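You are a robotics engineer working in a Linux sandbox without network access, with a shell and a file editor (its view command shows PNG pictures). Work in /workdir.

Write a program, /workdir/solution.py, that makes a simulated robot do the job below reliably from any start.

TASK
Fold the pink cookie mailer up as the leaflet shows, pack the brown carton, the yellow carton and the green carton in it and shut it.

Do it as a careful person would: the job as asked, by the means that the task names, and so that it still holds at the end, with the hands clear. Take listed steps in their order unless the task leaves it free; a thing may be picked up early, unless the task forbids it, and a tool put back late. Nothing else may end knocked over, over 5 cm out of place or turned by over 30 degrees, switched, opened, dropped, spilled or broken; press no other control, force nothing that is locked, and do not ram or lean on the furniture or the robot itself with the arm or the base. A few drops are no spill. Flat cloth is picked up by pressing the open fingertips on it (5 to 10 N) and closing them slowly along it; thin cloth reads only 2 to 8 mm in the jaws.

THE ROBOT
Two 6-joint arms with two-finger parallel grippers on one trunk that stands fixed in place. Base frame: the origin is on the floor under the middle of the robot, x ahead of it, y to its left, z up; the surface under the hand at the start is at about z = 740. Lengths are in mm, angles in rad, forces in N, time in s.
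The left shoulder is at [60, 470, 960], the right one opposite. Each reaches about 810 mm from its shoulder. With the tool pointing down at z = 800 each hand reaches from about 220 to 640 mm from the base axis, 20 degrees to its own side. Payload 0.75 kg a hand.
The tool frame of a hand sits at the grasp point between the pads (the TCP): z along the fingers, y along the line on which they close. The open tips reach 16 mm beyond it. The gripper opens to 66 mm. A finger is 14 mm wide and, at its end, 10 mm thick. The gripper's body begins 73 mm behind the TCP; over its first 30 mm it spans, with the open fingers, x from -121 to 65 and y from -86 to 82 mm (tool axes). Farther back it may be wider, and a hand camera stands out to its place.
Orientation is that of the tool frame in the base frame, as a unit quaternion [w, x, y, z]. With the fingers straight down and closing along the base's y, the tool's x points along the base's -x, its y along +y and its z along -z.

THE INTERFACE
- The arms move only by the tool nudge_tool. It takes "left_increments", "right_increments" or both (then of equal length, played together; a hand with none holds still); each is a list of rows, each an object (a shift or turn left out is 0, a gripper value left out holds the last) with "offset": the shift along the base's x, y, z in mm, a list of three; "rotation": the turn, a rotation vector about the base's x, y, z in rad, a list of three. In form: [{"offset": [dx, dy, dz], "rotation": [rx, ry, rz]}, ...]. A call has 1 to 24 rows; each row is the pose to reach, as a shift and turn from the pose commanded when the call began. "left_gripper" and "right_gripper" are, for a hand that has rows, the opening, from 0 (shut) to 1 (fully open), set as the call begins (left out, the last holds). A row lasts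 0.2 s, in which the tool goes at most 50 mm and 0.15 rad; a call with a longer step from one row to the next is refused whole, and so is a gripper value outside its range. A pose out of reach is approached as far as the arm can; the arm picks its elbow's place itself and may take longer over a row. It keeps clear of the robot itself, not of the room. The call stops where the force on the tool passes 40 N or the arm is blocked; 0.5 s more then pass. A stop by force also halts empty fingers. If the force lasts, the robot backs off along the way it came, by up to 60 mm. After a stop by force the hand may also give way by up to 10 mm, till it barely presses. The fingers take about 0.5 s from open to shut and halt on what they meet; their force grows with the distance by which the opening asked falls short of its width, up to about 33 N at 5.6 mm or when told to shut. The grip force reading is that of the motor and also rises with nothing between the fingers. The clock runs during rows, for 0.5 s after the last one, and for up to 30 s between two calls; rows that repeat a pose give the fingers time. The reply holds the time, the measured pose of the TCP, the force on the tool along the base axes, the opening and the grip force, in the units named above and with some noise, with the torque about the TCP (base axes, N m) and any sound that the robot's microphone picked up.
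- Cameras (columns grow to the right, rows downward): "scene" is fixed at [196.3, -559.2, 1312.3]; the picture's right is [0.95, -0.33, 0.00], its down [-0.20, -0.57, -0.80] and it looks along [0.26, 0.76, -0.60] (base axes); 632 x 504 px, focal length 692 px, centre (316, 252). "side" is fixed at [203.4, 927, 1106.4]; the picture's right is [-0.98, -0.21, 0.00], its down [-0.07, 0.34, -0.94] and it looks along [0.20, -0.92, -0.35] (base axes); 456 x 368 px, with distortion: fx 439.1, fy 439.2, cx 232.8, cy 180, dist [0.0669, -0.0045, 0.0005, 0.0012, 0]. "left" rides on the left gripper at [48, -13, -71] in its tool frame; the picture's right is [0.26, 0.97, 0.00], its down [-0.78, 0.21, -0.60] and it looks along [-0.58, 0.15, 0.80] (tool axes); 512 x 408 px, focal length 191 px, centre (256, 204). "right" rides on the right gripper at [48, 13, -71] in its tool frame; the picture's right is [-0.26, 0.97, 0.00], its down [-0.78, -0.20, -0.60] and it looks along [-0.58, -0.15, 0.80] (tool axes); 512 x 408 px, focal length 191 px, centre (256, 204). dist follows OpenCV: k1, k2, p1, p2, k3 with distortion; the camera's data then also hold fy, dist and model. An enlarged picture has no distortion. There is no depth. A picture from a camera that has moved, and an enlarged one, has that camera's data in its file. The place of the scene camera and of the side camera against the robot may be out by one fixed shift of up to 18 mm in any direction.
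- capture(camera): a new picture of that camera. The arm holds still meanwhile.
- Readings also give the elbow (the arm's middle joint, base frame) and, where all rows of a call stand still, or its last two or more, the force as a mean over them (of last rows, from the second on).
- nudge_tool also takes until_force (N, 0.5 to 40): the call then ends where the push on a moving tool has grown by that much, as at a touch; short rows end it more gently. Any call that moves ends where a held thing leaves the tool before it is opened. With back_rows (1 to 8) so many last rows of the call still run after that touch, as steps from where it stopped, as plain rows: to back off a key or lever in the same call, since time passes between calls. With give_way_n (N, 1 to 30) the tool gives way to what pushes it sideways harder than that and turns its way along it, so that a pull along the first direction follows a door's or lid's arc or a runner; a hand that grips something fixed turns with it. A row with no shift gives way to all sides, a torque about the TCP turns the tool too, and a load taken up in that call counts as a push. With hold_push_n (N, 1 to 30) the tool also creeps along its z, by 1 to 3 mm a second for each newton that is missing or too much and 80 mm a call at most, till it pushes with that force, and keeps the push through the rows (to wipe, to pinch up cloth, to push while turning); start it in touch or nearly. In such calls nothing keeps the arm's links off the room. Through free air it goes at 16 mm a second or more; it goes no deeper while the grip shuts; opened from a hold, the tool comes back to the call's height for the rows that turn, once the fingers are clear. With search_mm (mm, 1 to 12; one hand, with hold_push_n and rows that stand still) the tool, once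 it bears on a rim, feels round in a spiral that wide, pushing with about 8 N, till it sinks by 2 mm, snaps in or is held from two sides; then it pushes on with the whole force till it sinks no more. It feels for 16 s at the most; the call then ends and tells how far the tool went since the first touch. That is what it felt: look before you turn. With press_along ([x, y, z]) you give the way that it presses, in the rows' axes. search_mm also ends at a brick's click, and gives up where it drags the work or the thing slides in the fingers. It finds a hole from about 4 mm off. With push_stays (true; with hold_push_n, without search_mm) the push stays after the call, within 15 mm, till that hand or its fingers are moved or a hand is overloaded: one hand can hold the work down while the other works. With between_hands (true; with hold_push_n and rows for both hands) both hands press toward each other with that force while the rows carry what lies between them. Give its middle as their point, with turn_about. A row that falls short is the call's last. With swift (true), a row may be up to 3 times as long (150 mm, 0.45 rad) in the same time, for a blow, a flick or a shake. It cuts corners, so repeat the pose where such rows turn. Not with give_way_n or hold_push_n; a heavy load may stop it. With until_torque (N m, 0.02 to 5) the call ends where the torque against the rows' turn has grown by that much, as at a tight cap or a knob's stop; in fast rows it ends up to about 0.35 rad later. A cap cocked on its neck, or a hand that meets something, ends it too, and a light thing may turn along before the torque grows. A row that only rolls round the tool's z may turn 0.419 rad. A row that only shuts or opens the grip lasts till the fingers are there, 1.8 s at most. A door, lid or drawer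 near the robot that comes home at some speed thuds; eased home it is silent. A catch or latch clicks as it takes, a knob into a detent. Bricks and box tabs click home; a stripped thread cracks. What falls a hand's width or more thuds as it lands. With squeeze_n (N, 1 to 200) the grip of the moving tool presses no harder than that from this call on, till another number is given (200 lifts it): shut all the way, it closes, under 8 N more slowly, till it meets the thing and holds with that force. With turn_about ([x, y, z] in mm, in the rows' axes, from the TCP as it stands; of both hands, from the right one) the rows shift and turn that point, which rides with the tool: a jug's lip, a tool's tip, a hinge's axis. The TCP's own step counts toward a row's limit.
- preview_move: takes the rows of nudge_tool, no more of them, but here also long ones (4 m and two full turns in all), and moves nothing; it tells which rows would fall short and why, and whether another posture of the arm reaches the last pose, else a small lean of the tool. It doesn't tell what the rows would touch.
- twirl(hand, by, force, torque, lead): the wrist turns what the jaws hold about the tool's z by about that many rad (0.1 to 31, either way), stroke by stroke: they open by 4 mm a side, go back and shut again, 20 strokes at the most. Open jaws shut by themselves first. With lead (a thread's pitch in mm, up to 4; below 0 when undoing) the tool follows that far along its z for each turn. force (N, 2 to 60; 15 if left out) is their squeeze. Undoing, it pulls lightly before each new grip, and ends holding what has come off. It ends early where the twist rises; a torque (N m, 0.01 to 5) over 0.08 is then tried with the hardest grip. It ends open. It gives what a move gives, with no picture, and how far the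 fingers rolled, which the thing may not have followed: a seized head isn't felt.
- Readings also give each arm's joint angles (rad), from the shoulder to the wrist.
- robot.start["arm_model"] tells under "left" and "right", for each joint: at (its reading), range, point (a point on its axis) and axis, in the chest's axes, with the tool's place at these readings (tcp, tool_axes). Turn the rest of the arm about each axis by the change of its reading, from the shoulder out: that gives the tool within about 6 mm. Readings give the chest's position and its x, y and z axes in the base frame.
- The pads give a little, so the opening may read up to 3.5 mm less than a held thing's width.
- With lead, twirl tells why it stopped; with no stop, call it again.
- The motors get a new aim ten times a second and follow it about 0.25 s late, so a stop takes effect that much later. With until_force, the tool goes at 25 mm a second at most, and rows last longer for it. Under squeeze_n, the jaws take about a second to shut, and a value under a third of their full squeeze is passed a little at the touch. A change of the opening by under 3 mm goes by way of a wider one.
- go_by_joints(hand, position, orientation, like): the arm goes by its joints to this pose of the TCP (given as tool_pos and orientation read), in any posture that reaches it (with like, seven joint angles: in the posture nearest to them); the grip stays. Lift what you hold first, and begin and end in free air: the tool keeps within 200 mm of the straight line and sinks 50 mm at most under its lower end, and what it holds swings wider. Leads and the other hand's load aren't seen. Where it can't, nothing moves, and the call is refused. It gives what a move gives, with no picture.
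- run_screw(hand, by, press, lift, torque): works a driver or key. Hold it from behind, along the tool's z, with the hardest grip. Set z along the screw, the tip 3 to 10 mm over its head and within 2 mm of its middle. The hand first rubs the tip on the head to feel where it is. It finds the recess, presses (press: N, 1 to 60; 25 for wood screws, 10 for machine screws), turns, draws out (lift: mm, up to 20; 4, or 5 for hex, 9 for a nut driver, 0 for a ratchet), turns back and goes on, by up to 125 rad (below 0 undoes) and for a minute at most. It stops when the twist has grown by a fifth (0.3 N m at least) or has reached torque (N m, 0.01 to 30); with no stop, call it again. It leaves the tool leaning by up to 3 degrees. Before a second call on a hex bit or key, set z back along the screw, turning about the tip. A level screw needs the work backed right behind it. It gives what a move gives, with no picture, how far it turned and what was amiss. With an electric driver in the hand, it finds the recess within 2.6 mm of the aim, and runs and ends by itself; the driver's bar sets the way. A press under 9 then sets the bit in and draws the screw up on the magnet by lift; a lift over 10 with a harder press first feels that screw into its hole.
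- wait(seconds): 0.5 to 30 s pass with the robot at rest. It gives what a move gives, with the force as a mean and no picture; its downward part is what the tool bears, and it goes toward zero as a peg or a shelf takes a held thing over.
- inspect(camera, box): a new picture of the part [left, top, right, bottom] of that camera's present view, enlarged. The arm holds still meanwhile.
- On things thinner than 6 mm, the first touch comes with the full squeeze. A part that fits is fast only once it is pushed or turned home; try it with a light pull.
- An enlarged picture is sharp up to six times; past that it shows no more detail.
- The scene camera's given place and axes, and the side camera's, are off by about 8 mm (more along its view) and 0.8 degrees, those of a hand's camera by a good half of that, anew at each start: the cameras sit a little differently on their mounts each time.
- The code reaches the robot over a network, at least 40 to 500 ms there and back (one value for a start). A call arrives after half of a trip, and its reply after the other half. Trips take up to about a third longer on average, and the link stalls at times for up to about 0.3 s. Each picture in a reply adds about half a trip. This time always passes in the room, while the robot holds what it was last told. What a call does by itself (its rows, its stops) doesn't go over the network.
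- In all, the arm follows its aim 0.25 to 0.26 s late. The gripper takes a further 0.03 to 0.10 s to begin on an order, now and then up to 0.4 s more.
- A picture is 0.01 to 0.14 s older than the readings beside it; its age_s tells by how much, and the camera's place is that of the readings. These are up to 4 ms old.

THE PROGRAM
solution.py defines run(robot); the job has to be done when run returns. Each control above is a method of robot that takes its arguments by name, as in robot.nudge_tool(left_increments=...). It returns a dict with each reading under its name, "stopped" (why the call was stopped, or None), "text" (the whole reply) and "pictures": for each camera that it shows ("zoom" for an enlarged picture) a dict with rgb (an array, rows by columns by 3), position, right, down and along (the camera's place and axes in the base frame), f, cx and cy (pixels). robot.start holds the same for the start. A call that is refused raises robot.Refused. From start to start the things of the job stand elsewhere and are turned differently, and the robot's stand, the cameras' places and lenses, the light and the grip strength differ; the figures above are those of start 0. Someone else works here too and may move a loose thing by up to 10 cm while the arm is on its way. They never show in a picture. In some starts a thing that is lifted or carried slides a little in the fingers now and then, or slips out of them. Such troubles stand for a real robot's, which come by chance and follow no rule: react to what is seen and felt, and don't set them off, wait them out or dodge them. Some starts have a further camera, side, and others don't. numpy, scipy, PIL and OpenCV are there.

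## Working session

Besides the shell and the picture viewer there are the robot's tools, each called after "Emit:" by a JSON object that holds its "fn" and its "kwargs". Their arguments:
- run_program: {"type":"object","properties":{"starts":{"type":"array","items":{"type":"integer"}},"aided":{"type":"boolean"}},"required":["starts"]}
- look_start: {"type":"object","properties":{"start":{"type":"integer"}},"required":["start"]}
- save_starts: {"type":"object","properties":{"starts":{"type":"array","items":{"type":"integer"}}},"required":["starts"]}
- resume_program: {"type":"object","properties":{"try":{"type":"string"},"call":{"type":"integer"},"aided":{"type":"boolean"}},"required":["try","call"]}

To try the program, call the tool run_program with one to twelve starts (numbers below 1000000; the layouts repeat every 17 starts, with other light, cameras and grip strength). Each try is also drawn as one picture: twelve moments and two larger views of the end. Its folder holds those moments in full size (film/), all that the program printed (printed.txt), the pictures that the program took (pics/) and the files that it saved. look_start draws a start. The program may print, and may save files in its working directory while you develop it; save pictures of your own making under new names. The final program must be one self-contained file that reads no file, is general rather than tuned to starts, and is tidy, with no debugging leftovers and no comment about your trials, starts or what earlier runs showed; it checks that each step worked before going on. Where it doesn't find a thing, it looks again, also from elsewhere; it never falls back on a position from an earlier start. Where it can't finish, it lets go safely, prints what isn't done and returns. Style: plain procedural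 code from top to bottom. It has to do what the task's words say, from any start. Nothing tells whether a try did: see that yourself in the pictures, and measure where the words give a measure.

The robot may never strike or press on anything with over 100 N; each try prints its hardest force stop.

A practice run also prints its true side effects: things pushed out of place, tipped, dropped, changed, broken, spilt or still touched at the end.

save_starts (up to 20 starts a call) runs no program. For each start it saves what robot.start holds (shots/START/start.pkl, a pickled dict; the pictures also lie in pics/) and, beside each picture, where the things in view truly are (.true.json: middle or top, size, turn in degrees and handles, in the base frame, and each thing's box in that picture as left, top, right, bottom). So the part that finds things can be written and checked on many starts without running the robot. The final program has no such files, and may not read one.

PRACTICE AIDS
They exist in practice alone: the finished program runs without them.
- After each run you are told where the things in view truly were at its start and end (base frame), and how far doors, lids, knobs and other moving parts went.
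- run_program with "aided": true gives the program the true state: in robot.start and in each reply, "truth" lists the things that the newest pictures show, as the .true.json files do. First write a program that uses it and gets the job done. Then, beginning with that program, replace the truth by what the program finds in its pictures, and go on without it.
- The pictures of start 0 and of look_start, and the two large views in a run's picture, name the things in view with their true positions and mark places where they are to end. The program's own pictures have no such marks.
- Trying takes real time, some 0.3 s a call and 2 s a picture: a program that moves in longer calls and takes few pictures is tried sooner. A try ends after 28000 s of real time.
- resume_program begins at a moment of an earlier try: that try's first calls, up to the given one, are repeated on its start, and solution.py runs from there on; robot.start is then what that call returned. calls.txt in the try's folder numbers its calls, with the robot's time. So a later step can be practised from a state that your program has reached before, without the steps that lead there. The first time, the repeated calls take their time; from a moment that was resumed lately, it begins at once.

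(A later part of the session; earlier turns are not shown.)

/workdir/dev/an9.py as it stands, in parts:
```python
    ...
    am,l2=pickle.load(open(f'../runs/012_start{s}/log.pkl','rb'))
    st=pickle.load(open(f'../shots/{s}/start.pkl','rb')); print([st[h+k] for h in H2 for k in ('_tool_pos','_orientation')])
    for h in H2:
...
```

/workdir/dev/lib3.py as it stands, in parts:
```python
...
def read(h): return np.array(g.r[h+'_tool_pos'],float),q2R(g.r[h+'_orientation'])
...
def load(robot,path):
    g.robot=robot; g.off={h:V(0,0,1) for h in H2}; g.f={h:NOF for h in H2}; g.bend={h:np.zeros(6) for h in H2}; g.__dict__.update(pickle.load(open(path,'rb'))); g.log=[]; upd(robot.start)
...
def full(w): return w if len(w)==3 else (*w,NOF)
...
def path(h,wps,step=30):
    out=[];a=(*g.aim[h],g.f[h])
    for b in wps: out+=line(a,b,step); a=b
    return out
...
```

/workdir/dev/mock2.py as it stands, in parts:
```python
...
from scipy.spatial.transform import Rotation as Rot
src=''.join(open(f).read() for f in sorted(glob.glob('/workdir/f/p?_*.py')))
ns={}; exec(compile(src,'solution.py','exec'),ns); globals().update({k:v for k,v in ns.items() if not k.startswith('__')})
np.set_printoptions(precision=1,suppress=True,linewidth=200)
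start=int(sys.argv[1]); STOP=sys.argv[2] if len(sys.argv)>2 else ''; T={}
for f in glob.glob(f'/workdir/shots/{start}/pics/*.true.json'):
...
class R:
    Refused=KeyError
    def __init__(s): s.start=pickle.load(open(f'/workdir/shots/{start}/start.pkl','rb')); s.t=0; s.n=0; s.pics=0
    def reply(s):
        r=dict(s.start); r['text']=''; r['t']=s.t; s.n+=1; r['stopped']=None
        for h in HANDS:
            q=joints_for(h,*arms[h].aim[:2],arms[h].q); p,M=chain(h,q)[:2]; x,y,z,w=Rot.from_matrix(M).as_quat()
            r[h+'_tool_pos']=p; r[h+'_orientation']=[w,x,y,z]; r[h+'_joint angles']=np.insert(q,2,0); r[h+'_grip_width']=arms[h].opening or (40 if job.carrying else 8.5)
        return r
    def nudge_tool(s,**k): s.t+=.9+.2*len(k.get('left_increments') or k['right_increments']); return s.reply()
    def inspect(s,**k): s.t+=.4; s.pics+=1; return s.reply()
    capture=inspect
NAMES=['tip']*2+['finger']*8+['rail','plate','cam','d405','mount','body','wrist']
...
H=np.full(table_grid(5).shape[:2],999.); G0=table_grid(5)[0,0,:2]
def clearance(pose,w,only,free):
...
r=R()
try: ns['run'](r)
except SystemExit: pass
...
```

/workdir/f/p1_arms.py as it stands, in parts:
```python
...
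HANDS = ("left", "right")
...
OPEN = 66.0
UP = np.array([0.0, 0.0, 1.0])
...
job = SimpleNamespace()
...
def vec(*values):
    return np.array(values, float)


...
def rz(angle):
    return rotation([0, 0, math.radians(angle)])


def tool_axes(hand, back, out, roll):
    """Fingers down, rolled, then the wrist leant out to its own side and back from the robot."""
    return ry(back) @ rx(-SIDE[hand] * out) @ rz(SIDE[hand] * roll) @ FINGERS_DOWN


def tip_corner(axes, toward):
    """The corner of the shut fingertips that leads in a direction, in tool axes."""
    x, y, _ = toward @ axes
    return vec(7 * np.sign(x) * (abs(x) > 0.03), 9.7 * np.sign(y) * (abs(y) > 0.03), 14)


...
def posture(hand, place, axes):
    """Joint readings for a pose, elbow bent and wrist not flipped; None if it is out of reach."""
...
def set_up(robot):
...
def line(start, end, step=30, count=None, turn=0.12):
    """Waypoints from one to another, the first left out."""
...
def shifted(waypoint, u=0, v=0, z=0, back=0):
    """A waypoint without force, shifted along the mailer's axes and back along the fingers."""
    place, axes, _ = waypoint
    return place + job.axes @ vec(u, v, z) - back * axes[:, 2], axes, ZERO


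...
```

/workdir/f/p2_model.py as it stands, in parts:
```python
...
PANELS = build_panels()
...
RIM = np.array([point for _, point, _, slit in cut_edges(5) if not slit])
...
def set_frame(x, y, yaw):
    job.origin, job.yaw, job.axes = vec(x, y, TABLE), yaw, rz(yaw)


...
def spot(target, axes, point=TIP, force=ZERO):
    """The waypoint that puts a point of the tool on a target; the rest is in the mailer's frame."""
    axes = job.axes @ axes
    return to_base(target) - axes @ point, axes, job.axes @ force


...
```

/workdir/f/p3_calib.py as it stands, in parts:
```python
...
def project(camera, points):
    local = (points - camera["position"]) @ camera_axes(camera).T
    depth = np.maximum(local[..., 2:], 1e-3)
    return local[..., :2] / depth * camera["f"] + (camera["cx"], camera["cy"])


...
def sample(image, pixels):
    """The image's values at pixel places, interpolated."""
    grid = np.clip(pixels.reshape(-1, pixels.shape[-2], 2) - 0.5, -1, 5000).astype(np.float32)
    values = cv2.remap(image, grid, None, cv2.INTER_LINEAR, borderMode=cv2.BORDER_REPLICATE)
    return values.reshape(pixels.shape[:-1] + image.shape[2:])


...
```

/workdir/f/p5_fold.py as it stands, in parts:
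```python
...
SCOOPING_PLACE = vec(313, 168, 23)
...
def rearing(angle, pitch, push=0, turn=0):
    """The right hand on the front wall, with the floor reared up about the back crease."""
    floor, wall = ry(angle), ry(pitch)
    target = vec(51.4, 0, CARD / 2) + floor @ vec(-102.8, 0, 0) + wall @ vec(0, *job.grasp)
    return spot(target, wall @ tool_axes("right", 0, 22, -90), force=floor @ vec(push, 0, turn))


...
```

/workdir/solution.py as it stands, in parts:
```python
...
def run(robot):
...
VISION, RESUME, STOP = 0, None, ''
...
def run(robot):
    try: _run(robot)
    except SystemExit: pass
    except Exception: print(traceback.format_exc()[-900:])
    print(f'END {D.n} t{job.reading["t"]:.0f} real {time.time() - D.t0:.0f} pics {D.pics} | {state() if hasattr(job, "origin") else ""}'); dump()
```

```bash
cd /workdir; grep -l "its limit" runs/*/printed.txt | tr '\n' ' '; echo; grep -h -B1 "its limit" runs/0[3-9]*/printed.txt | cut -c1-260 | head -50; grep -n "^213\|^144\|^173" runs/102_start12/calls.txt | cut -c1-600
```

```text
runs/003_start12/printed.txt runs/005_start12/printed.txt runs/006_start12/printed.txt runs/007_start12/printed.txt runs/018_start12/printed.txt runs/020_start12/printed.txt runs/035_start12/printed.txt runs/039_start12/printed.txt runs/047_start12/printed.txt runs/068_start12/printed.txt runs/071_start12/printed.txt runs/074_start12/printed.txt runs/090_start12/printed.txt runs/102_start12/printed.txt 
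   > stopped in row 2 (right hand): the force on the tool passed its limit at 41 N (the readings are from after the stop); the commanded pose is now the measured one
STOP stopped in row 2 (right hand): the force on the tool passed its limit at 41 N (the readings are from after the stop); the commanded pose is now the measured one
   > stopped in row 5 (left hand): the force on the tool passed its limit at 44 N (the readings are from after the stop); the commanded pose is now the measured one
STOP stopped in row 5 (left hand): the force on the tool passed its limit at 44 N (the readings are from after the stop); the commanded pose is now the measured one
   > stopped in row 5 (left hand): the force on the tool passed its limit at 46 N (the readings are from after the stop); the commanded pose is now the measured one
STOP stopped in row 5 (left hand): the force on the tool passed its limit at 46 N (the readings are from after the stop); the commanded pose is now the measured one
   > stopped in row 6 (left hand): the force on the tool passed its limit at 50 N (the readings are from after the stop); the commanded pose is now the measured one
STOP stopped in row 6 (left hand): the force on the tool passed its limit at 50 N (the readings are from after the stop); the commanded pose is now the measured one
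   > stopped in row 6 (right hand): the force on the tool passed its limit at 40 N (the readings are from after the stop); the commanded pose is now the measured one
STOP stopped in row 6 (right hand): the force on the tool passed its limit at 40 N (the readings are from after the stop); the commanded pose is now the measured one
   > stopped in row 6 (left hand): the force on the tool passed its limit at 44 N (the readings are from after the stop); the commanded pose is now the measured one
STOP stopped in row 6 (left hand): the force on the tool passed its limit at 44 N (the readings are from after the stop); the commanded pose is now the measured one
   > stopped in row 2 (left hand): the force on the tool passed its limit at 43 N (the readings are from after the stop); the commanded pose is now the measured one
STOP stopped in row 2 (left hand): the force on the tool passed its limit at 43 N (the readings are from after the stop); the commanded pose is now the measured one
   > stopped in row 6 (left hand): the force on the tool passed its limit at 40 N (the readings are from after the stop); the commanded pose is now the measured one
STOP stopped in row 6 (left hand): the force on the tool passed its limit at 40 N (the readings are from after the stop); the commanded pose is now the measured one
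   > stopped in row 3 (left hand): the force on the tool passed its limit at 45 N (the readings are from after the stop); the commanded pose is now the measured one
STOP stopped in row 3 (left hand): the force on the tool passed its limit at 45 N (the readings are from after the stop); the commanded pose is now the measured one
--
[  0. -33.  14.]
   > stopped in row 11 (right hand): the force on the tool passed its limit at 40 N (the readings are from after the stop) (hand on the other arm); the commanded pose is now the measured one
ABORT stopped in row 11 (right hand): the force on the tool passed its limit at 40 N (the readings are from after the stop) (hand on the other arm); the commanded pose is now the measured one
49  l tip [-65.6  -7.3  48.6] err [0. 0. 0.] F [ 1.5 -3.9 -2.8] w 65.7 0.1 stopped in row 11 (right hand): the force on the tool passed its limit at 40 N (the readin
49  r tip [ 24.5 -24.1   8.6] err [0. 0. 0.] F [-0.7 -1.7  1. ] w 0.1 0.0 stopped in row 11 (right hand): the force on the tool passed its limit at 40 N (the readin
--
   > stopped in row 4 (left hand): the force on the tool passed its limit at 44 N (the readings are from after the stop); the commanded pose is now the measured one
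ABORT stopped in row 4 (left hand): the force on the tool passed its limit at 44 N (the readings are from after the stop); the commanded pose is now the measured one
74  l tip [121.5 219.4   0.7] err [0. 0. 0.] F [ 1.2 -1.9  5.7] w 65.9 0.0 stopped in row 4 (left hand): the force on the tool passed its limit at 44 N (the readings
74  r tip [ -92.5 -441.4  255.8] err [0. 0. 0.] F [0.7 0.3 1.3] w 66.0 0.1 stopped in row 4 (left hand): the force on the tool passed its limit at 44 N (the readings
--
68  ANG fw=9 [298.0, 148.0, 741.0] -29.0 0
   > stopped in row 5 (right hand): the force on the tool passed its limit at 43 N (the readings are from after the stop); the commanded pose is now the measured one
ABORT stopped in row 5 (right hand): the force on the tool passed its limit at 43 N (the readings are from after the stop); the commanded pose is now the measured one
71  l tip [-16.7  71.9  38.4] err [0. 0. 0.] F [ 1.5 -0.6 -0.3] w 65.7 0.1 stopped in row 5 (right hand): the force on the tool passed its limit at 43 N (the reading
71  r tip [ 18.5 -17.    7.5] err [0. 0. 0.] F [-0.4  4.9 -0.1] w 0.0 0.0 stopped in row 5 (right hand): the force on the tool passed its limit at 43 N (the reading
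--
70  ANG fw=7 [311.0, 170.0, 741.0] 24.0 0
   > stopped in row 4 (left hand): the force on the tool passed its limit at 40 N (the readings are from after the stop); the commanded pose is now the measured one
ABORT stopped in row 4 (left hand): the force on the tool passed its limit at 40 N (the readings are from after the stop); the commanded pose is now the measured one
76  l tip [32.6  6.6  7. ] err [0. 0. 0.] F [ 1.  -1.1 -0.4] w 0.0 0.1 stopped in row 4 (left hand): the force on the tool passed its limit at 40 N (the readings
76  r tip [-74.3 -47.5   8.3] err [0. 0. 0.] F [-2.2 -1.3  0.7] w 66.1 0.0 stopped in row 4 (left hand): the force on the tool passed its limit at 40 N (the readings
--
59  ANG  [311.0, 170.0, 741.0] 22.0 0
   > stopped in row 15 (left hand): the force on the tool passed its limit at 40 N (the readings are from after the stop); the commanded pose is now the measured one
ABORT stopped in row 15 (left hand): the force on the tool passed its limit at 40 N (the readings are from after the stop); the commanded pose is now the measured one
67  l tip [23.4  4.1  9. ] err [0. 0. 0.] F [-1.   0.7  0.5] w 0.4 0.1 stopped in row 15 (left hand): the force on the tool passed its limit at 40 N (the reading
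67  r tip [-60.4 -51.2  39. ] err [0. 0. 0.] F [3.7 3.  0.2] w 65.8 0.1 stopped in row 15 (left hand): the force on the tool passed its limit at 40 N (the reading
--
420  r tip [  2.6 -16.5 103.8] err [22.4  7.3 42.7] F [10.7  2.  38.3] w 0.0 25.9 
   > stopped in row 2 (right hand): the force on the tool passed its limit at 46 N (the readings are from after the stop); the commanded pose is now the measured one
144:144 298.6 s nudge_tool
173:173 348.6 s nudge_tool
213:213 421.1 s nudge_tool
```

```bash
cd /workdir; for r in 067 069 070 072; do echo == $r; grep -v "^$" runs/${r}_start12/printed.txt | head -24 | cut -c1-200; done
```

```text
== 067
{'left': array([ 78. , 112. ,   3.3]), 'right': array([  25. , -180. ,    3.3])}
51  ANG  [310.0, 111.0, 742.0] 26.0 0
SAVED slid call 51 t 141.3
55 hold l tip [15.1 15.1  7.1] err [-0.4  0.5 -0. ] F [ 2.2 -4.9 19.7] w 0.0 26.2 
56  ANG  [310.0, 111.0, 741.0] 26.0 0
down [-117.6  -68.7   -0.9] [ 1.6  1.8 11.6]
push [-107.8  -72.2    1. ] [-17.3  -6.5   0.7]
lifted 34.330749326753065 54.159022647170325 [-17.7  -5.3   1.8]
66 scooped ANG fw=34 [310.0, 113.0, 741.0] 28.0 0
68  ANG fw=13 [310.0, 113.0, 741.0] 28.0 0
71 pushed ANG fw=95 [311.0, 114.0, 741.0] 30.0 0
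74 crept ANG fw=58 [309.0, 112.0, 741.0] 31.0 0
76 over ANG fw=125 [309.0, 112.0, 741.0] 32.0 0
81  ANG fw=67 [310.0, 112.0, 741.0] 32.0 0
SAVED front call 81 t 230.6
87 pinched r tip [-55.1 -59.2  28.4] err [1.  2.8 0.6] F [-3.8 -2.9  1.8] w 2.5 32.7 
89 tilted ANG fw=76 liw=-4 low=-25 lwt=-6 [314.0, 108.0, 780.0] 31.0 12
91 under ANG fw=76 liw=-4 low=-24 lwt=-5 [317.0, 107.0, 780.0] 31.0 13
SAVED under call 91 t 251.8
93 lowered ANG fw=92 lbe=27 low=-4 [317.0, 110.0, 755.0] 29.0 12
96 released ANG fw=67 lbe=12 low=-8 [319.0, 90.0, 748.0] 32.0 3
100 hold r tip [-33.5 -60.6   5.5] err [-1.1 -1.1 -3.3] F [ 5.2  2.4 24.3] w 0.0 25.8 
101 held ANG fw=67 lbe=25 [320.0, 88.0, 741.0] 32.0 0
SAVED held call 101 t 270.2
== 069
{'left': array([ 25. , 180. ,   3.3]), 'right': array([  78. , -112. ,    3.3])}
miss {'left': array([-4.7, -2.8, -0. ]), 'right': array([ 3.2,  2.2, -0. ])} [-3.8  1.2  9.9] [7.3 4.2 6.1]
miss {'left': array([-3. , -2.5, -0. ]), 'right': array([ 4.7,  0.9, -0. ])} [6.5 0.5 0.7] [ -5.3 -13.   19. ]
miss {'left': array([ 0.8, -1.2, -0. ]), 'right': array([ 4.5, -0.3, -0. ])} [6.5 1.2 0.2] [ -8.1 -15.8  22.2]
54  ANG  [303.0, 151.0, 742.0] -29.0 0
SAVED slid call 54 t 147.6
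58 hold r tip [ 13.4 -15.8   6.5] err [-1.5 -0.8 -0.6] F [-2.1  4.7 21.9] w 0.0 25.8 
59  ANG  [303.0, 151.0, 741.0] -29.0 0
push [-109.7   69.6    0.1] [-4.7  1.2 25.1]
lifted [-84.4  70.7  39.9] [-0.7 -0.  -3.2] [ 7.9  4.6 23.5]
65  ANG fw=9 [304.0, 150.0, 741.0] -31.0 0
67  ANG fw=9 [304.0, 150.0, 741.0] -31.0 0
lifted [-85.7  74.1  34.9] [-24.    7.2  -8.2] [11.3 -7.6 27.8]
74  ANG fw=42 rfe=-9 [309.0, 147.0, 742.0] -34.0 0
76  ANG fw=17 [309.0, 147.0, 741.0] -35.0 0
lifted [-40.7  71.8  38.2] [-24.5   5.2  11.7] [14.7 -3.8 24.7]
81  ANG fw=76 rfe=-29 [321.0, 135.0, 741.0] -42.0 0
83  ANG fw=40 rfe=-6 [323.0, 136.0, 741.0] -43.0 0
lifted [-29.9  69.7  39. ] [-8.7 -0.1  1.2] [ 7.9  0.4 14.1]
87  ANG fw=120 rfe=-10 [321.0, 138.0, 741.0] -47.0 0
89  ANG fw=72 rfe=-3 [321.0, 138.0, 741.0] -47.0 0
93  ANG fw=64 rfe=-7 [325.0, 137.0, 742.0] -47.0 0
SAVED front call 93 t 219.5
98 pinched l tip [-59.6  60.1  30.4] err [ 0.7 -1.8  2. ] F [2.1 2.5 6.1] w 2.8 32.8 
== 070
101 pinched l tip [-61.6  63.1  27.8] err [-1.3  1.4 -0.6] F [-3.7 -1.4  0.9] w 0.0 25.0 
104 turned ANG  [316.0, 133.0, 742.0] -32.0 0
107 hold r tip [124.  -84.2   7. ] err [ 33.7 -18.8  -1.1] F [10.7  8.4 -1.4] w 0.0 0.1 
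110 rear 90 ANG  [316.0, 133.0, 742.0] -32.0 0
110  l tip [ 61.3  69.8 117.1] err [  3.8   7.9 -13.4] F [-4.7  2.6 -0.5] w 0.0 26.2 
115 rear 126 ANG  [316.0, 133.0, 742.0] -32.0 0
115  l tip [123.   63.3  98.7] err [-1.8  1.6 -9.6] F [-4.1  3.5 -0.4] w 0.0 25.5 
117 rear 140 ANG  [316.0, 133.0, 742.0] -32.0 0
117  l tip [141.7  66.9  76.6] err [ -6.    5.3 -11.6] F [-5.2  3.2  0.3] w 0.0 25.5 
119 rear 150 ANG  [316.0, 133.0, 742.0] -32.0 0
119  l tip [132.7  83.1  57.3] err [-28.2  21.3 -13.2] F [-3.8  1.3  1.1] w 0.0 25.8 
121 waited ANG  [316.0, 133.0, 742.0] -32.0 0
123 down 95 ANG  [316.0, 133.0, 742.0] -32.0 0
125 down 0 ANG  [316.0, 133.0, 742.0] -32.0 0
127  ANG  [316.0, 133.0, 742.0] -32.0 0
SAVED moved call 127 t 305.7
130  ANG  [316.0, 133.0, 742.0] -32.0 0
   > right hand out of reach, approached as far as the arm can: row 9 (row 9: the arm would meet the robot's body; short by 7.0 mm and 0.017 rad)
133 hold r tip [  39.9 -145.8   37.8] err [41.4 12.1 30.1] F [0.2 0.7 0.9] w 0.0 0.1 
137 over ANG  [316.0, 133.0, 742.0] -32.0 0
137  l tip [-15.4  56.3  25.5] err [-0.2  1.3 -1.7] F [-2.9  0.5  2.4] w 0.0 25.9 
141 front ANG  [316.0, 133.0, 742.0] -32.0 0
144  ANG  [316.0, 133.0, 742.0] -32.0 0
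SAVED over call 144 t 369.1
== 072
{'left': array([ 25. , 125. ,   3.3]), 'right': array([  25. , -180. ,    3.3])}
miss {'left': array([ 0.4, -1.2, -0. ]), 'right': array([ 7.2, -3.1, -0. ])} [ 6.6 -4.7  4.1] [-2.2 -3.9 11.8]
miss {'left': array([ 1.7, -1.6, -0. ]), 'right': array([ 6.8, -3.6,  0. ])} [-1.5  2.2  5.7] [-7.3 -6.2 13.5]
miss {'left': array([ 1. , -1.3,  0. ]), 'right': array([ 4.8, -3.6,  0. ])} [-3.3  5.  16.9] [-10.2  -7.2  13.4]
54  ANG  [311.0, 167.0, 742.0] 21.0 0
SAVED slid call 54 t 146.8
58 hold l tip [23.9  6.8  7.1] err [-1.   1.2 -2.1] F [ 0.5 -5.2 16.6] w 0.0 26.0 
59  ANG  [310.0, 168.0, 741.0] 21.0 0
push [-109.1  -56.7   -0.3] [-8.4  4.1 19.7]
lifted 25 [-104.3  -59.5   15.9] [-9.7 -1.7 -6.1] [ 7.5 -0.5 17. ]
65  ANG fw=14 [310.0, 168.0, 742.0] 22.0 1
lifted 45 [-78.8 -64.5  37.4] [-4.6 -2.7  0.5] [ 2.5 -0.2 12. ]
67  ANG fw=7 [311.0, 169.0, 741.0] 23.0 0
lifted 65 [-67.8 -61.8  50.4] [-5.9 -5.3  1.2] [-1.7  1.8 10.4]
69  ANG fw=7 [311.0, 169.0, 741.0] 23.0 0
over [-21.  -69.4  33.5] [-8.6 -6.1  1.4] [ 9.  -1.1 16.7]
71  ANG fw=7 [309.0, 168.0, 741.0] 23.0 0
73  ANG fw=7 [310.0, 169.0, 741.0] 23.0 0
push [-106.2  -60.6    0.8] [-12.6  -4.9   2.8]
lifted 25 [-103.3  -60.5   16.1] [-10.6  -3.4  -2.9] [ 6.1  0.1 15.6]
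79  ANG fw=22 [310.0, 169.0, 741.0] 24.0 0
lifted 45 [-91.7 -61.2  32.8] [-16.2  -9.7   5.3] [ 3.3  3.1 16.8]
81  ANG fw=43 [311.0, 169.0, 741.0] 24.0 0
lifted 65 [-76.  -60.9  44.8] [-12.5  -7.9   4.6] [ 0.9  5.7 14.3]
```

```bash
cd /workdir; for r in 003 005 007 012 018 020 028 035 039 047; do echo "== $r"; python3 - <<E
s=open('/workdir/runs/${r}_start12/solution.py').read()
i=s.rfind('def run(') if 'def job' not in s else s.rfind('def job')
print(s[-1100:])
E
done 2>&1 | cut -c1-210 | head -130
```

```text
== 003
r a in dir(robot) if not a.startswith('_')])
    print(str(robot.start['truth'])[:300])
    t=time.time()
    r=go('left',[330,200,860],DOWN,grip=0); print(time.time()-t); print(r['text']); print(r.keys(), r['pictures'].keys()); show('left')
    zoom('side',[330,200,870],60); zoom('scene',[330,200,870],60)
    go('left',[330,200,860],rz(-70)@DOWN,grip=0.5); show('left')
    zoom('side',[330,200,870],60); zoom('scene',[330,200,870],60); zoom('side',[330,200,950],160)
    go('left',[330,200,860],rz(-70)@DOWN,grip=0.); show('left')
    zoom('side',[330,200,850],30)
    upd(robot.capture(camera='left'))
    go('left',[350,130,790],DOWN); show('left')
    for z in (770,765,760,757,754,751,748,745,740,735):
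        go('left',[350,130,z]); show('left')
    zoom('side',[350,130,750],40)
    for z in (745,750,755,760,765,770,790):
        go('left',[350,130,z]); show('left')
    for d in (2,4,6,8,6,4,2,0,-2,-4):
        go('left',[350+d,130+d,790]); show('left')
    r=go('left',[350,130,730],until_force=5); show('left'); print(r['text'])
    go('left',g.cmd['left'][0]+[0,0,30]); show('left')

== 005
  if meas(h)[0][2]-p[2]>press: return True
    return False
def run(robot):
    init(robot); frame()
    RH=rx(25)@DOWN; RL=rx(-45)@DOWN
    go2([P('left',(-25,235,60),RL,-1)],[P('right',(0,-20,60),RH,w=0)],grip={'right':0}); show('left','',-1); show('right')
    go2([P('left',(-25,235,14),RL,-1)],[P('right',(0,-20,14),RH)]); show('left','',-1); show('right')
    for h in H2: settle(h); show(h,'settled',-1)
    touch('right',press=6); show('right','hold')
    touch('left',press=2.5); show('left','touch',-1)
    save('a')
    look('',(-25,215,10),60)
    z=tob(g.aim['left'][0]+g.aim['left'][1]@V(0,-33,15))[2]
    for v in (220,210,200,190):
        go('left',P('left',(-25,v,z),RL,-1),step=5,free=False); show('left',v,-1); look('',(-25,215,10),60)
    save('b')
    for a in (30,60,90):
        arc=[P('left',(-25,93+100*math.cos(math.radians(b)),100*math.sin(math.radians(b))),RL,-1) for b in range(a-20,a+1,10)]
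        go('left',arc,step=10,free=False); show('left',a,-1); look('',(0,130,50),130)
    go('left',P('left',(-25,220,110),RL,-1)); look('released',(0,130,50),130)
    save('c')

== 007
e_tool',**{h+'_increments':[{'offset':(g.B[1]@V(*o)).tolist()} for o in offs]},hold_push_n=n,press_along=(g.B[1]@V(*along)).tolist(),**kw)
    print('   ',extra(r)); resync(h); return r
def main(robot):
    init(robot); frame()
    RH=rx(25)@DOWN; RL=rx(-45)@DOWN
    go2([P('left',(-25,235,60),RL,1)],[P('right',(0,-20,60),RH,w=0)],grip={'right':0})
    go2([P('left',(-25,235,22),RL,1)],[P('right',(0,-20,22),RH)]); show('left','',1); show('right')
    push('right',[(0,0,0)]*10,10,push_stays=True); show('right','hold')
    push('left',[(0,0,0)]*10,1); show('left','touch',1); show('right')
    save('a'); cap('left')
    for k in range(4):
        push('left',[(0,-2*j,0) for j in range(1,7)],1); show('left','',1); cap('left'); angles()
    save('b')
    for a in (30,60,90):
        arc=[P('left',(-25,93+100*math.cos(math.radians(b)),10+100*math.sin(math.radians(b))),RL,1) for b in range(a-20,a+1,10)]
        go('left',arc,step=10,free=False); show('left',a,1); look('',(0,130,50),130,'side')
    go('left',P('left',(-25,220,110),RL,1)); look('released',(0,130,50),130,'side')
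    save('c')

== 012
       while True:
                R=rx(-s*rng.uniform(-25,55))@ry(rng.uniform(-45,25))@rz(rng.uniform(-100,100))@DOWN
                p=g.B[0]+V(rng.uniform(-80,100),s*rng.uniform(-80,220),rng.uniform(100,160))
                q=ik(h,p,R,g.q[h]); pp,RR=fk(h,q); rg=np.array(g.am[h]['range'])[JI]
                if np.linalg.norm(pp-p)>.1 or (q<rg[:,0]+.15).any() or (q>rg[:,1]-.15).any() or q[2]<.4 or q[4]<.3: continue
                if np.linalg.norm(lg(R@g.aim[h][1].T))>1.0: continue
                pts=[p+R@V(x,y,z) for x,y,z in [(-125,0,-110),(-125,0,-150),(65,0,-70),(0,90,-73),(0,-90,-73),(0,0,-220),(0,33,15),(0,-33,15)]]
                if any(a[2]<800 or (a[0]<230 and a[2]<890) or a[0]>590 for a in pts): continue
                c=p+R@CAM[h][0]; d=R@V(-.3,s*.08,.95); hit=tob(c+d*(740-c[2])/d[2])
                if not(-80<hit[0]<200 and abs(hit[1])<170): continue
                break
            go(h,(p,R),step=40); shot(h,('cal',k),log)
        shot(h,('fing',66),log,[170,120,345,260])
        go(h,(V(330,s*100+30,960),DOWN))
    pickle.dump((g.am,log),open('log.pkl','wb'))

== 018
+30,960),DOWN))
    bundle(views)
def main(robot):
    load(robot,'/workdir/runs/014_start12/state_cal.pkl'); h='left'
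    R0=rz(-90)@DOWN   # tool y = +u
    def pose(th,dz=0):
        # pivot: outer bottom edge of the inner finger
        R=ry(th)@R0; piv=V(-51.4+11.5,0+30,2.7+dz)
        return tow(piv-R@V(0,30+9.7,13.8)),g.B[1]@R
    def sh(t):
        zoom('scene',(-100,30,8),35); print(t,'in',tob(tip(h,1)),'out',tob(tip(h,-1)),'F',force(h),'w',g.r['left_grip_width'],g.r['left_grasp_force'],g.T['front wall']['now'],g.T['pink cookie mailer']['centre']
    goj(h,pose(-2.5,60)); go(h,pose(-2.5,14)); go(h,pose(-2.5,9)); go(h,pose(-2.5,5))
    go(h,pose(-2.5,1),step=4); go(h,pose(-2.5,-5),step=4,free=False); sh('press')
    rows({h:[g.aim[h]]*6},{h:52},free=False,squeeze_n=16); sh('squeezed')
    for th in (0,2,4,6,8,11,15,20,30,45):
        go(h,pose(th,-7),free=False); sh('roll %d'%th)
        if th>5 and g.T['front wall']['now']<2: return
    rows({h:[g.aim[h]]*3},{h:66},free=False); look('open',(-80,0,10),110)
    p,R=g.aim[h]; go(h,(p+V(0,0,80),R)); look('away',(-80,0,10),110)

== 020
e(th,dz=0):
        # pivot: outer bottom edge of the inner finger
        R=ry(th)@R0; piv=V(-51.4+11.5,0+30,2.7+dz)
        return tow(piv-R@V(0,30+9.7,13.8)),g.B[1]@R
    def sh(t):
        zoom('scene',(-100,30,8),35); print(t,'in',tob(tip(h,1))[::2],'out',tob(tip(h,-1))[::2],'Fz',force(h)[2],'w',g.r['left_grip_width'],g.r['left_grasp_force'],g.T['front wall']['now'])
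    goj(h,pose(-2,60))
    for sq in (3,6,14):
        print('SQ',sq); look(); frame()
        go(h,pose(-2,14),grip=66); go(h,pose(-2,9)); go(h,pose(-2,5))
        go(h,pose(-2,1),step=4); go(h,pose(-1.3,-2),step=4,free=False)
        rows({h:[g.aim[h]]*6},{h:58},free=False,squeeze_n=10); sh('squeezed')
        rows({h:[g.aim[h]]*4},{h:50},free=False,squeeze_n=sq); t0=-1
        for th in (3,8,13,20,30,45):
            rows({h:[pose(t,-4) for t in np.arange(t0,th+.1,1.)]},free=False); sh('roll %d'%th); t0=th
            if th>5 and g.T['front wall']['now']<2: break
        p,R=g.aim[h]; go(h,(p+V(0,0,40),R),grip=66); look('away',(-80,0,10),110)
        if g.T['front wall']['now']>5: break
        go(h,pose(-2,40))

== 028
 tq={}
        for h in H2:
            s=SIDE[h]
            while True:
                R=rx(-s*rng.uniform(-10,55))@ry(rng.uniform(-35,25))@rz(rng.uniform(-100,100))@DOWN
```

```bash
cd /workdir; python3 - <<'E'
import json,glob
for s in range(17):
    T={}
    for f in glob.glob(f'shots/{s}/pics/*.true.json'):
        for t in json.load(open(f))['things']: T[t['name']]=t
    print(s,' | '.join(f"{k[:14]} {[round(x) for x in t.get('centre',t.get('top',[0]))][:2]} {[round(x) for x in t.get('size',[])]} {t.get('yaw')}" for k,t in T.items() if 'mailer' not in k and 'carton' not in k and ('leaf' in k or s<2))[:520])
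E
```

```text
0 
1 
2 
3 
4 
5 
6 
7 
8 
9 
10 
11 
12 
13 
14 
15 
16 
```

View /workdir/runs/102_start12/film.png

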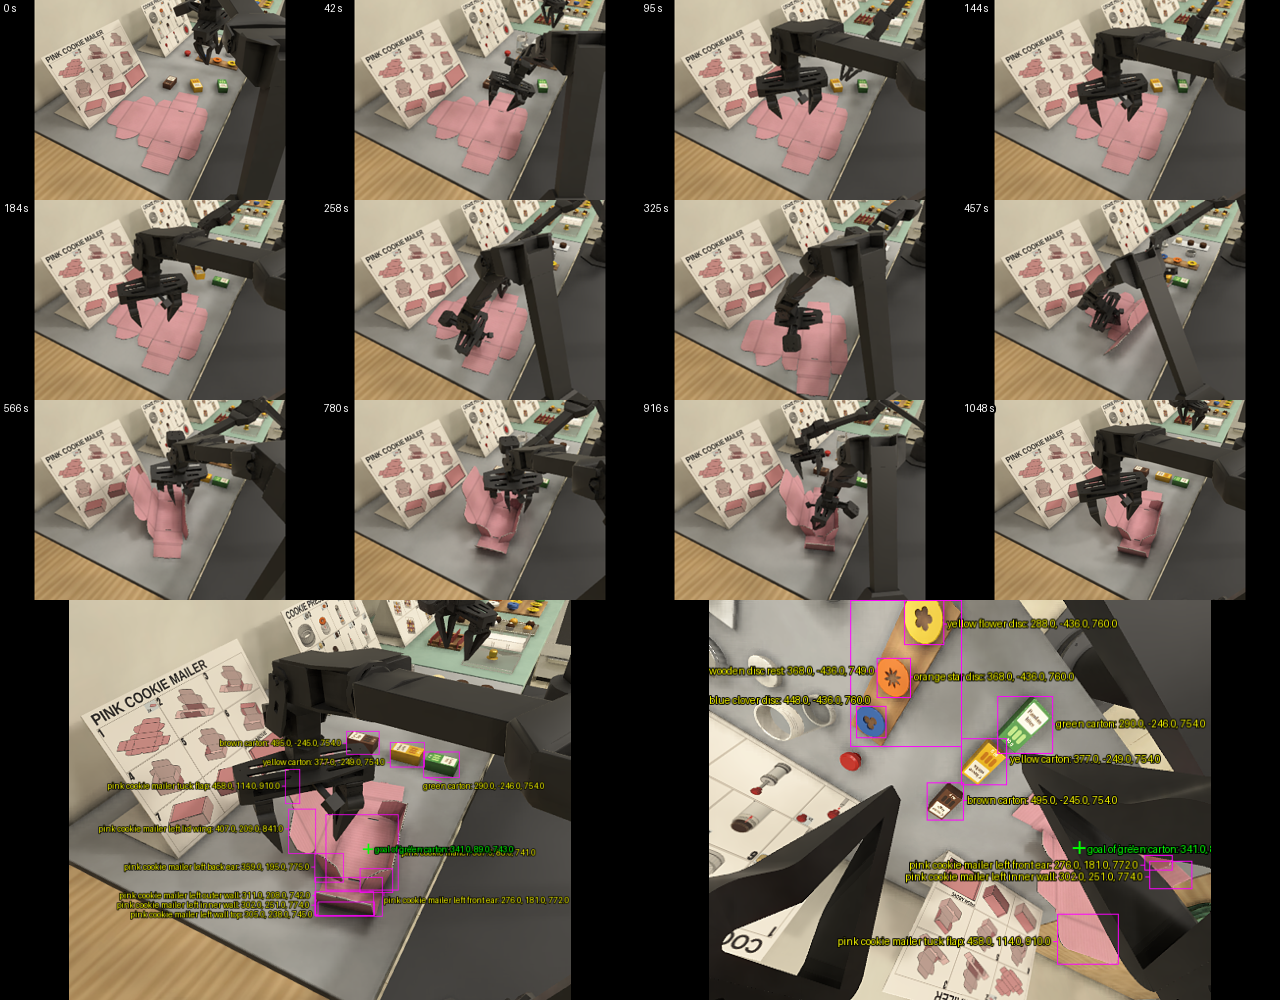

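```bash
cd /workdir; cat > dev/top3.py <<'E'
import sys,pickle,glob,numpy as np,cv2
src=''.join(open(f).read() for f in sorted(glob.glob('/workdir/f/p?_*.py'))); exec(src)
tiles=[]
for s in range(17):
    st=pickle.load(open(f'shots/{s}/start.pkl','rb')); cam=st['pictures']['scene']
    xs=np.arange(720,150,-3.); ys=np.arange(480,-420,-3.)
    G=np.stack([*np.meshgrid(ys,xs)[::-1],np.full((len(xs),len(ys)),740.)],-1)
    im=sample(cam['rgb'],project(cam,G)).copy()
    for pose,col in ((SCOOPING_PLACE,(0,0,255)),):
        P=RIM@rz(pose[2]).T+vec(*pose[:2],0)
        for p in P[::2]: cv2.circle(im,(int((480-p[1])/3),int((720-p[0])/3)),0,col,1)
    cv2.line(im,(0,int((720-556)/3)),(300,int((720-556)/3)),(255,0,0),1)
    cv2.putText(im,str(s),(3,14),0,.5,(255,0,0),2); tiles.append(im)
tiles+=[tiles[0]*0]*3
cv2.imwrite('v/top3.png',np.vstack([np.hstack(tiles[i:i+5]) for i in range(0,20,5)])[...,::-1])
E
python3 dev/top3.py
```

```text
(no output)
```

View /workdir/v/top3.png

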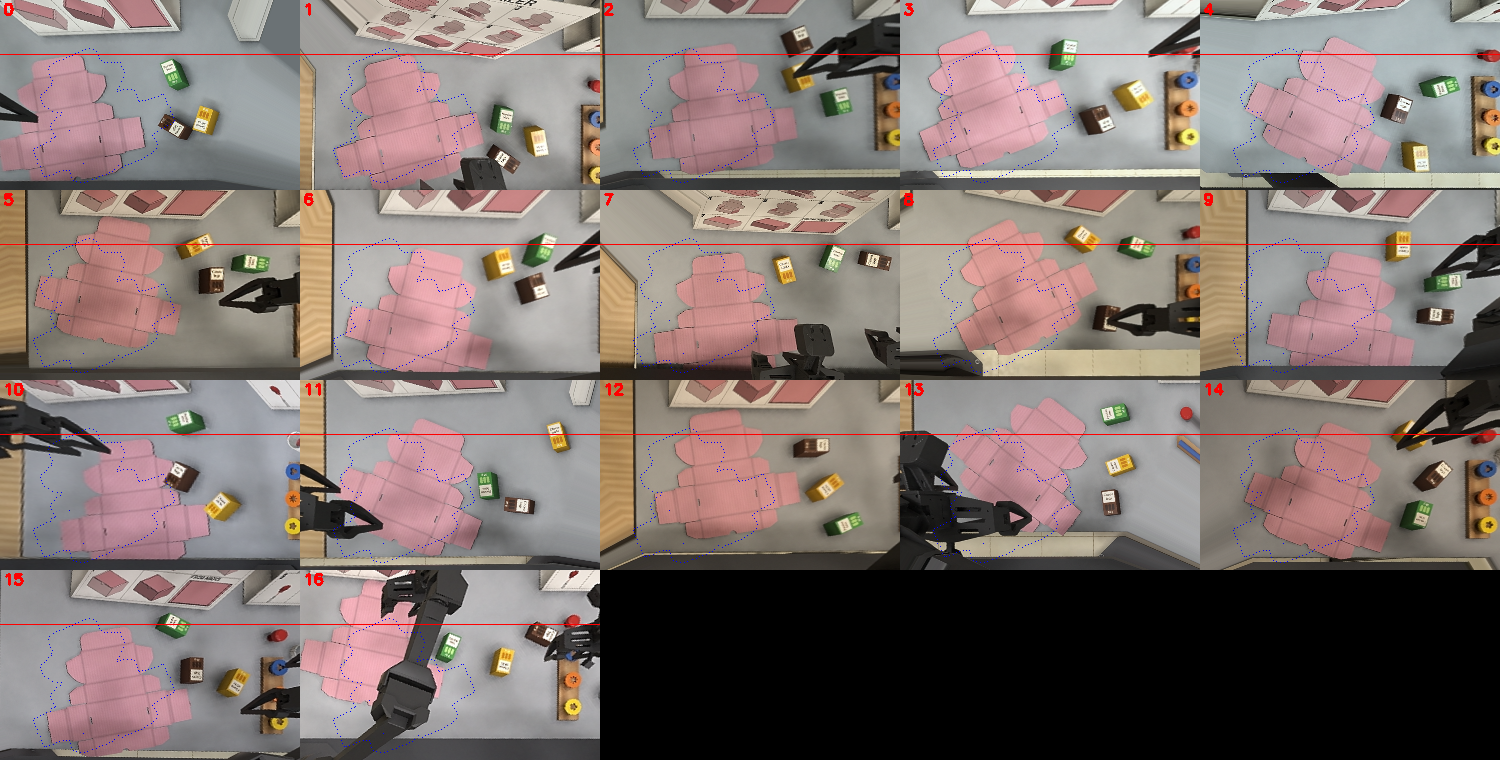

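```bash
cd /workdir; python3 - <<'E'
s=open('dev/mock2.py').read()
s=s.replace("start=int(sys.argv[1]); STOP=sys.argv[2] if len(sys.argv)>2 else ''; T={}","MAIN=__name__=='__main__'\nstart=int(sys.argv[1]) if MAIN else 12; STOP=sys.argv[2] if len(sys.argv)>2 and MAIN else ''; T={}")
i=s.index("try: ns['run'](r)")
s=s[:i]+"if MAIN:\n"+''.join('    '+l+'\n' for l in s[i:].splitlines())
s=s.replace("    capture=inspect","    capture=go_by_joints=inspect")
open('dev/mock2.py','w').write(s)
E
cat > dev/scan1.py <<'E'
import sys; sys.path.insert(0,'/workdir/dev')
from mock2 import *
set_up(r); job.carrying=False; job.cartons={}; job.angles={n:0. for n in PANELS if n!='floor'}
def scoop_poses(v,lean=33,yaw=8):
    axes = rz(yaw) @ tool_axes('right', -4, lean, -90); corner = vec(tip_corner(axes, -UP)[0], -OPEN / 2 * np.sign(axes[0, 1]), 14)
    return [spot((u,v,z),axes,corner) for u,z in ((-116,1),(-108,0),(-95,37),(-75,52),(-55,38),(-40,35),(-108,100))]
def test(place,v,hu,hv,hax):
    set_frame(*place); a=tool_axes('left',*hax); H=spot((hu,hv,3.3),a,tip_corner(a,-UP)); worst={}; q2=0
    W=scoop_poses(v); job.grasp=vec(v-7,27); g=rearing(0,0); W+=[shifted(g,u=-25,z=6),shifted(g,u=20)]
    for i,w in enumerate(W):
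        q=posture('right',*w[:2]); q2=max(q2,9 if q is None else q[1])
        for k,d in clearance({'left':H[:2],'right':w[:2]},{'left':0,'right':66},HANDS,False).items():
            if d<worst.get(k,(99,))[0]: worst[k]=(d,i)
    ql=posture('left',*H[:2])
    return q2,None if ql is None else ql.round(2).tolist(),' '.join('%s %.0f@%d'%(k,d,i) for k,(d,i) in sorted(worst.items(),key=lambda x:x[1])[:4])
if __name__=='__main__':
    for place in ((313,168,23),(313,130,23),(315,110,20),(320,90,15),(325,60,10)):
        print(place,test(place,-55,33,12,(20,24,90)))
    for hu,hv in ((33,-10),(33,-25),(10,-10),(10,-25),(-10,0)):
        for hax in ((20,24,90),(20,35,90),(10,35,90),(20,30,-90),(0,35,-90),(25,30,0),(10,35,0),(10,45,90),(0,45,-90)):
            print(hu,hv,hax,test((313,130,23),-55,hu,hv,hax))
E
python3 dev/scan1.py | cut -c1-200
```

```text
(313, 168, 23) (np.float64(1.0764938281095375), [0.54, 0.52, 2.1, 1.01, 0.62, 1.72], 'r:rail-stand 4@0 r:plate-stand 11@1 l:cam-r:finger 21@5 l:plate-r:d405 28@8')
(313, 130, 23) (np.float64(0.9346847500217139), [0.63, 0.55, 2.01, 0.99, 0.61, 1.83], 'r:rail-stand 4@0 r:plate-stand 11@1 l:cam-r:finger 21@5 l:plate-r:d405 28@8')
(315, 110, 20) (np.float64(0.8571133944956997), [0.66, 0.59, 1.92, 0.93, 0.64, 1.89], 'r:rail-stand -1@0 l:cam-r:finger 21@5 l:plate-r:d405 28@8 r:tip-stand 30@6')
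(320, 90, 15) (np.float64(0.7826142841809061), [0.69, 0.65, 1.8, 0.85, 0.71, 1.93], 'r:rail-stand -7@0 l:cam-r:finger 21@5 l:plate-r:d405 28@8 r:tip-stand 28@6')
(325, 60, 10) (np.float64(0.6974049036179286), [0.73, 0.72, 1.64, 0.77, 0.8, 2.0], 'r:rail-stand -13@0 l:cam-r:finger 21@5 r:tip-stand 27@6 l:plate-r:d405 28@8')
33 -10 (20, 24, 90) (np.float64(0.9346847500217139), [0.66, 0.59, 1.93, 0.95, 0.62, 1.91], 'r:rail-stand 4@0 r:plate-stand 11@1 l:finger-r:finger 11@4 l:plate-r:d405 19@8')
33 -10 (20, 35, 90) (np.float64(0.9346847500217139), [0.62, 0.58, 2.07, 1.45, 0.57, 1.4], 'r:rail-stand 4@0 r:plate-stand 11@1 l:finger-r:tip 20@4 l:plate-r:d405 32@8')
33 -10 (10, 35, 90) (np.float64(0.9346847500217139), [0.7, 0.53, 2.13, 1.64, 0.4, 1.19], 'r:rail-stand 4@0 r:plate-stand 11@1 l:cam-r:finger 18@5 l:finger-r:tip 22@3')
33 -10 (20, 30, -90) (np.float64(0.9346847500217139), [0.64, 0.58, 2.01, 1.21, 0.57, -1.49], 'l:d405-r:plate -6@5 r:rail-stand 4@0 r:plate-stand 11@1 l:d405-r:rail 20@3')
33 -10 (0, 35, -90) (np.float64(0.9346847500217139), [0.76, 0.52, 2.17, 2.01, 0.26, -2.36], 'l:d405-r:d405 4@5 r:rail-stand 4@0 l:d405-r:plate 5@4 r:plate-stand 11@1')
33 -10 (25, 30, 0) (np.float64(0.9346847500217139), [0.6, 0.61, 1.95, 1.18, 0.68, 0.12], 'r:rail-stand 4@0 r:plate-stand 11@1 l:finger-r:tip 11@5 l:finger-r:finger 17@4')
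33 -10 (10, 35, 0) (np.float64(0.9346847500217139), [0.7, 0.54, 2.12, 1.61, 0.4, -0.35], 'r:rail-stand 4@0 r:plate-stand 11@1 l:finger-r:tip 15@5 l:rail-r:finger 18@3')
33 -10 (10, 45, 90) (np.float64(0.9346847500217139), [0.67, 0.57, 2.22, 2.15, 0.56, 0.65], 'l:d405-table -6@0 l:d405-Louter -2@0 l:d405-Ltop -1@0 l:d405-Linner 4@0')
33 -10 (0, 45, -90) (np.float64(0.9346847500217139), [0.72, 0.56, 2.26, 2.45, 0.5, -2.85], 'r:rail-stand 4@0 r:plate-stand 11@1 l:d405-r:d405 12@5 l:finger-r:tip 23@4')
33 -25 (20, 24, 90) (np.float64(0.9346847500217139), [0.68, 0.61, 1.87, 0.92, 0.63, 1.97], 'l:finger-r:finger -3@5 r:rail-stand 4@0 r:plate-stand 11@1 l:plate-r:d405 14@8')
33 -25 (20, 35, 90) (np.float64(0.9346847500217139), [0.64, 0.6, 2.01, 1.42, 0.57, 1.46], 'r:rail-stand 4@0 l:finger-r:tip 7@5 r:plate-stand 11@1 l:tip-r:tip 22@8')
33 -25 (10, 35, 90) (np.float64(0.9346847500217139), [0.72, 0.56, 2.08, 1.58, 0.39, 1.27], 'r:rail-stand 4@0 l:cam-r:finger 6@5 l:finger-r:finger 8@4 l:finger-r:tip 11@3')
33 -25 (20, 30, -90) (np.float64(0.9346847500217139), [0.66, 0.6, 1.95, 1.17, 0.58, -1.43], 'l:d405-r:plate -12@5 l:finger-r:tip -2@5 r:rail-stand 4@0 r:plate-stand 11@1')
33 -25 (0, 35, -90) (np.float64(0.9346847500217139), [0.78, 0.54, 2.11, 1.91, 0.24, -2.25], 'l:d405-r:plate -4@4 l:d405-r:rail 2@3 r:rail-stand 4@0 r:plate-stand 11@1')
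33 -25 (25, 30, 0) (np.float64(0.9346847500217139), [0.62, 0.64, 1.9, 1.16, 0.68, 0.17], 'l:finger-r:tip -2@5 r:rail-stand 4@0 l:finger-r:finger 7@4 r:plate-stand 11@1')
33 -25 (10, 35, 0) (np.float64(0.9346847500217139), [0.71, 0.56, 2.06, 1.55, 0.39, -0.27], 'l:finger-r:tip 2@5 r:rail-stand 4@0 r:plate-stand 11@1 l:rail-r:rail 17@2')
33 -25 (10, 45, 90) (np.float64(0.9346847500217139), [0.69, 0.59, 2.17, 2.13, 0.54, 0.7], 'l:d405-table -6@0 l:d405-Louter -2@0 r:rail-stand 4@0 l:d405-Lbackear 7@0')
33 -25 (0, 45, -90) (np.float64(0.9346847500217139), [0.74, 0.57, 2.2, 2.44, 0.47, -2.81], 'r:rail-stand 4@0 l:d405-r:d405 5@5 l:finger-r:tip 10@4 r:plate-stand 11@1')
10 -10 (20, 24, 90) (np.float64(0.9346847500217139), [0.71, 0.57, 1.97, 1.0, 0.58, 1.91], 'l:cam-r:finger -3@5 r:rail-stand 4@0 l:finger-r:tip 9@3 r:plate-stand 11@1')
10 -10 (20, 35, 90) (np.float64(0.9346847500217139), [0.68, 0.56, 2.11, 1.55, 0.54, 1.35], 'r:rail-stand 4@0 r:plate-stand 11@1 l:cam-r:finger 16@5 l:finger-r:tip 20@3')
10 -10 (10, 35, 90) (np.float64(0.9346847500217139), [0.76, 0.52, 2.17, 1.76, 0.37, 1.11], 'r:rail-stand 4@0 r:plate-stand 11@1 l:cam-r:finger 16@4 l:finger-r:finger 22@2')
10 -10 (20, 30, -90) (np.float64(0.9346847500217139), [0.69, 0.56, 2.05, 1.28, 0.54, -1.52], 'l:d405-r:plate -4@4 l:d405-r:rail 2@3 r:rail-stand 4@0 r:plate-stand 11@1')
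10 -10 (0, 35, -90) (np.float64(0.9346847500217139), [0.82, 0.5, 2.2, 2.19, 0.24, -2.49], 'l:d405-r:d405 -14@5 r:rail-stand 4@0 l:d405-r:plate 5@2 l:d405-r:finger 6@6')
10 -10 (25, 30, 0) (np.float64(0.9346847500217139), [0.65, 0.59, 2.0, 1.25, 0.64, 0.09], 'l:rail-r:finger 4@5 r:rail-stand 4@0 r:plate-stand 11@1 l:finger-r:tip 15@3')
10 -10 (10, 35, 0) (np.float64(0.9346847500217139), [0.76, 0.52, 2.16, 1.72, 0.37, -0.42], 'r:rail-stand 4@0 l:rail-r:finger 8@3 l:plate-r:d405 8@8 r:plate-stand 11@1')
10 -10 (10, 45, 90) (np.float64(0.9346847500217139), [0.74, 0.56, 2.26, 2.27, 0.56, 0.59], 'l:d405-table -6@0 l:d405-Louter -2@0 l:d405-Ltop -1@0 l:d405-Linner 4@0')
10 -10 (0, 45, -90) (np.float64(0.9346847500217139), [0.79, 0.54, 2.29, 2.58, 0.51, -2.91], 'l:d405-r:d405 -5@8 r:rail-stand 4@0 r:plate-stand 11@1 l:d405-r:finger 15@6')
10 -25 (20, 24, 90) (np.float64(0.9346847500217139), [0.73, 0.59, 1.92, 0.96, 0.59, 1.96], 'l:cam-r:finger -10@5 l:finger-r:tip -3@3 l:finger-r:finger -1@4 r:rail-stand 4@0')
10 -25 (20, 35, 90) (np.float64(0.9346847500217139), [0.7, 0.58, 2.06, 1.51, 0.54, 1.41], 'l:cam-r:finger 3@5 r:rail-stand 4@0 l:finger-r:tip 5@3 r:plate-stand 11@1')
10 -25 (10, 35, 90) (np.float64(0.9346847500217139), [0.78, 0.54, 2.11, 1.7, 0.36, 1.2], 'l:cam-r:finger 4@5 r:rail-stand 4@0 l:finger-r:tip 5@3 l:finger-r:finger 8@2')
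10 -25 (20, 30, -90) (np.float64(0.9346847500217139), [0.71, 0.58, 2.0, 1.24, 0.54, -1.46], 'l:d405-r:plate -16@4 l:d405-r:rail -5@3 r:rail-stand 4@0 r:plate-stand 11@1')
10 -25 (0, 35, -90) (np.float64(0.9346847500217139), [0.84, 0.52, 2.14, 2.1, 0.22, -2.39], 'l:d405-r:d405 -17@5 l:d405-r:plate -5@2 l:d405-r:finger 3@6 r:rail-stand 4@0')
10 -25 (25, 30, 0) (np.float64(0.9346847500217139), [0.67, 0.62, 1.95, 1.22, 0.64, 0.15], 'l:rail-r:finger -6@5 l:finger-r:tip -0@4 r:rail-stand 4@0 r:plate-stand 11@1')
10 -25 (10, 35, 0) (np.float64(0.9346847500217139), [0.77, 0.54, 2.1, 1.66, 0.36, -0.34], 'l:rail-r:finger -3@3 r:rail-stand 4@0 l:plate-r:d405 5@8 l:finger-r:finger 8@2')
10 -25 (10, 45, 90) (np.float64(0.9346847500217139), [0.76, 0.57, 2.21, 2.25, 0.53, 0.63], 'l:d405-table -6@0 l:d405-Louter -2@0 r:rail-stand 4@0 l:d405-Ltop 10@0')
10 -25 (0, 45, -90) (np.float64(0.9346847500217139), [0.81, 0.56, 2.24, 2.57, 0.48, -2.88], 'l:d405-r:d405 -5@5 r:rail-stand 4@0 l:d405-r:finger 8@6 r:plate-stand 11@1')
-10 0 (20, 24, 90) (np.float64(0.9346847500217139), [0.75, 0.54, 2.05, 1.07, 0.54, 1.86], 'r:rail-stand 4@0 l:cam-r:finger 5@4 r:plate-stand 11@1 l:tip-r:tip 20@1')
-10 0 (20, 35, 90) (np.float64(0.9346847500217139), [0.72, 0.53, 2.18, 1.66, 0.53, 1.26], 'r:rail-stand 4@0 r:plate-stand 11@1 l:tip-r:tip 22@1 l:plate-stand 24@0')
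-10 0 (10, 35, 90) (np.float64(0.9346847500217139), [0.81, 0.49, 2.23, 1.92, 0.37, 0.99], 'r:rail-stand 4@0 l:plate-stand 9@0 r:plate-stand 11@1 l:tip-r:tip 21@1')
-10 0 (20, 30, -90) (np.float64(0.9346847500217139), [0.73, 0.53, 2.12, 1.38, 0.51, -1.6], 'l:d405-r:plate 1@2 r:rail-stand 4@0 l:d405-r:rail 5@3 r:plate-stand 11@1')
-10 0 (0, 35, -90) (np.float64(0.9346847500217139), [0.87, 0.48, 2.26, 2.4, 0.25, -2.66], 'l:d405-r:d405 -21@8 l:d405-r:finger -4@6 r:rail-stand 4@0 l:plate-stand 8@0')
-10 0 (25, 30, 0) (np.float64(0.9346847500217139), [0.69, 0.56, 2.08, 1.33, 0.61, 0.03], 'r:rail-stand 4@0 l:rail-r:finger 6@5 r:plate-stand 11@1 l:tip-r:tip 22@1')
-10 0 (10, 35, 0) (np.float64(0.9346847500217139), [0.8, 0.49, 2.22, 1.88, 0.36, -0.54], 'r:rail-stand 4@0 l:plate-r:d405 10@8 r:plate-stand 11@1 l:rail-r:finger 14@3')
-10 0 (10, 45, 90) (np.float64(0.9346847500217139), [0.78, 0.54, 2.33, 2.38, 0.58, 0.51], 'l:d405-table -6@0 l:d405-Ltop -3@0 l:d405-Linner -3@0 l:d405-Louter -1@0')
-10 0 (0, 45, -90) (np.float64(0.9346847500217139), [0.84, 0.53, 2.35, 2.69, 0.54, -2.98], 'l:d405-r:d405 -15@8 l:plate-stand 3@0 r:rail-stand 4@0 r:plate-stand 11@1')
```

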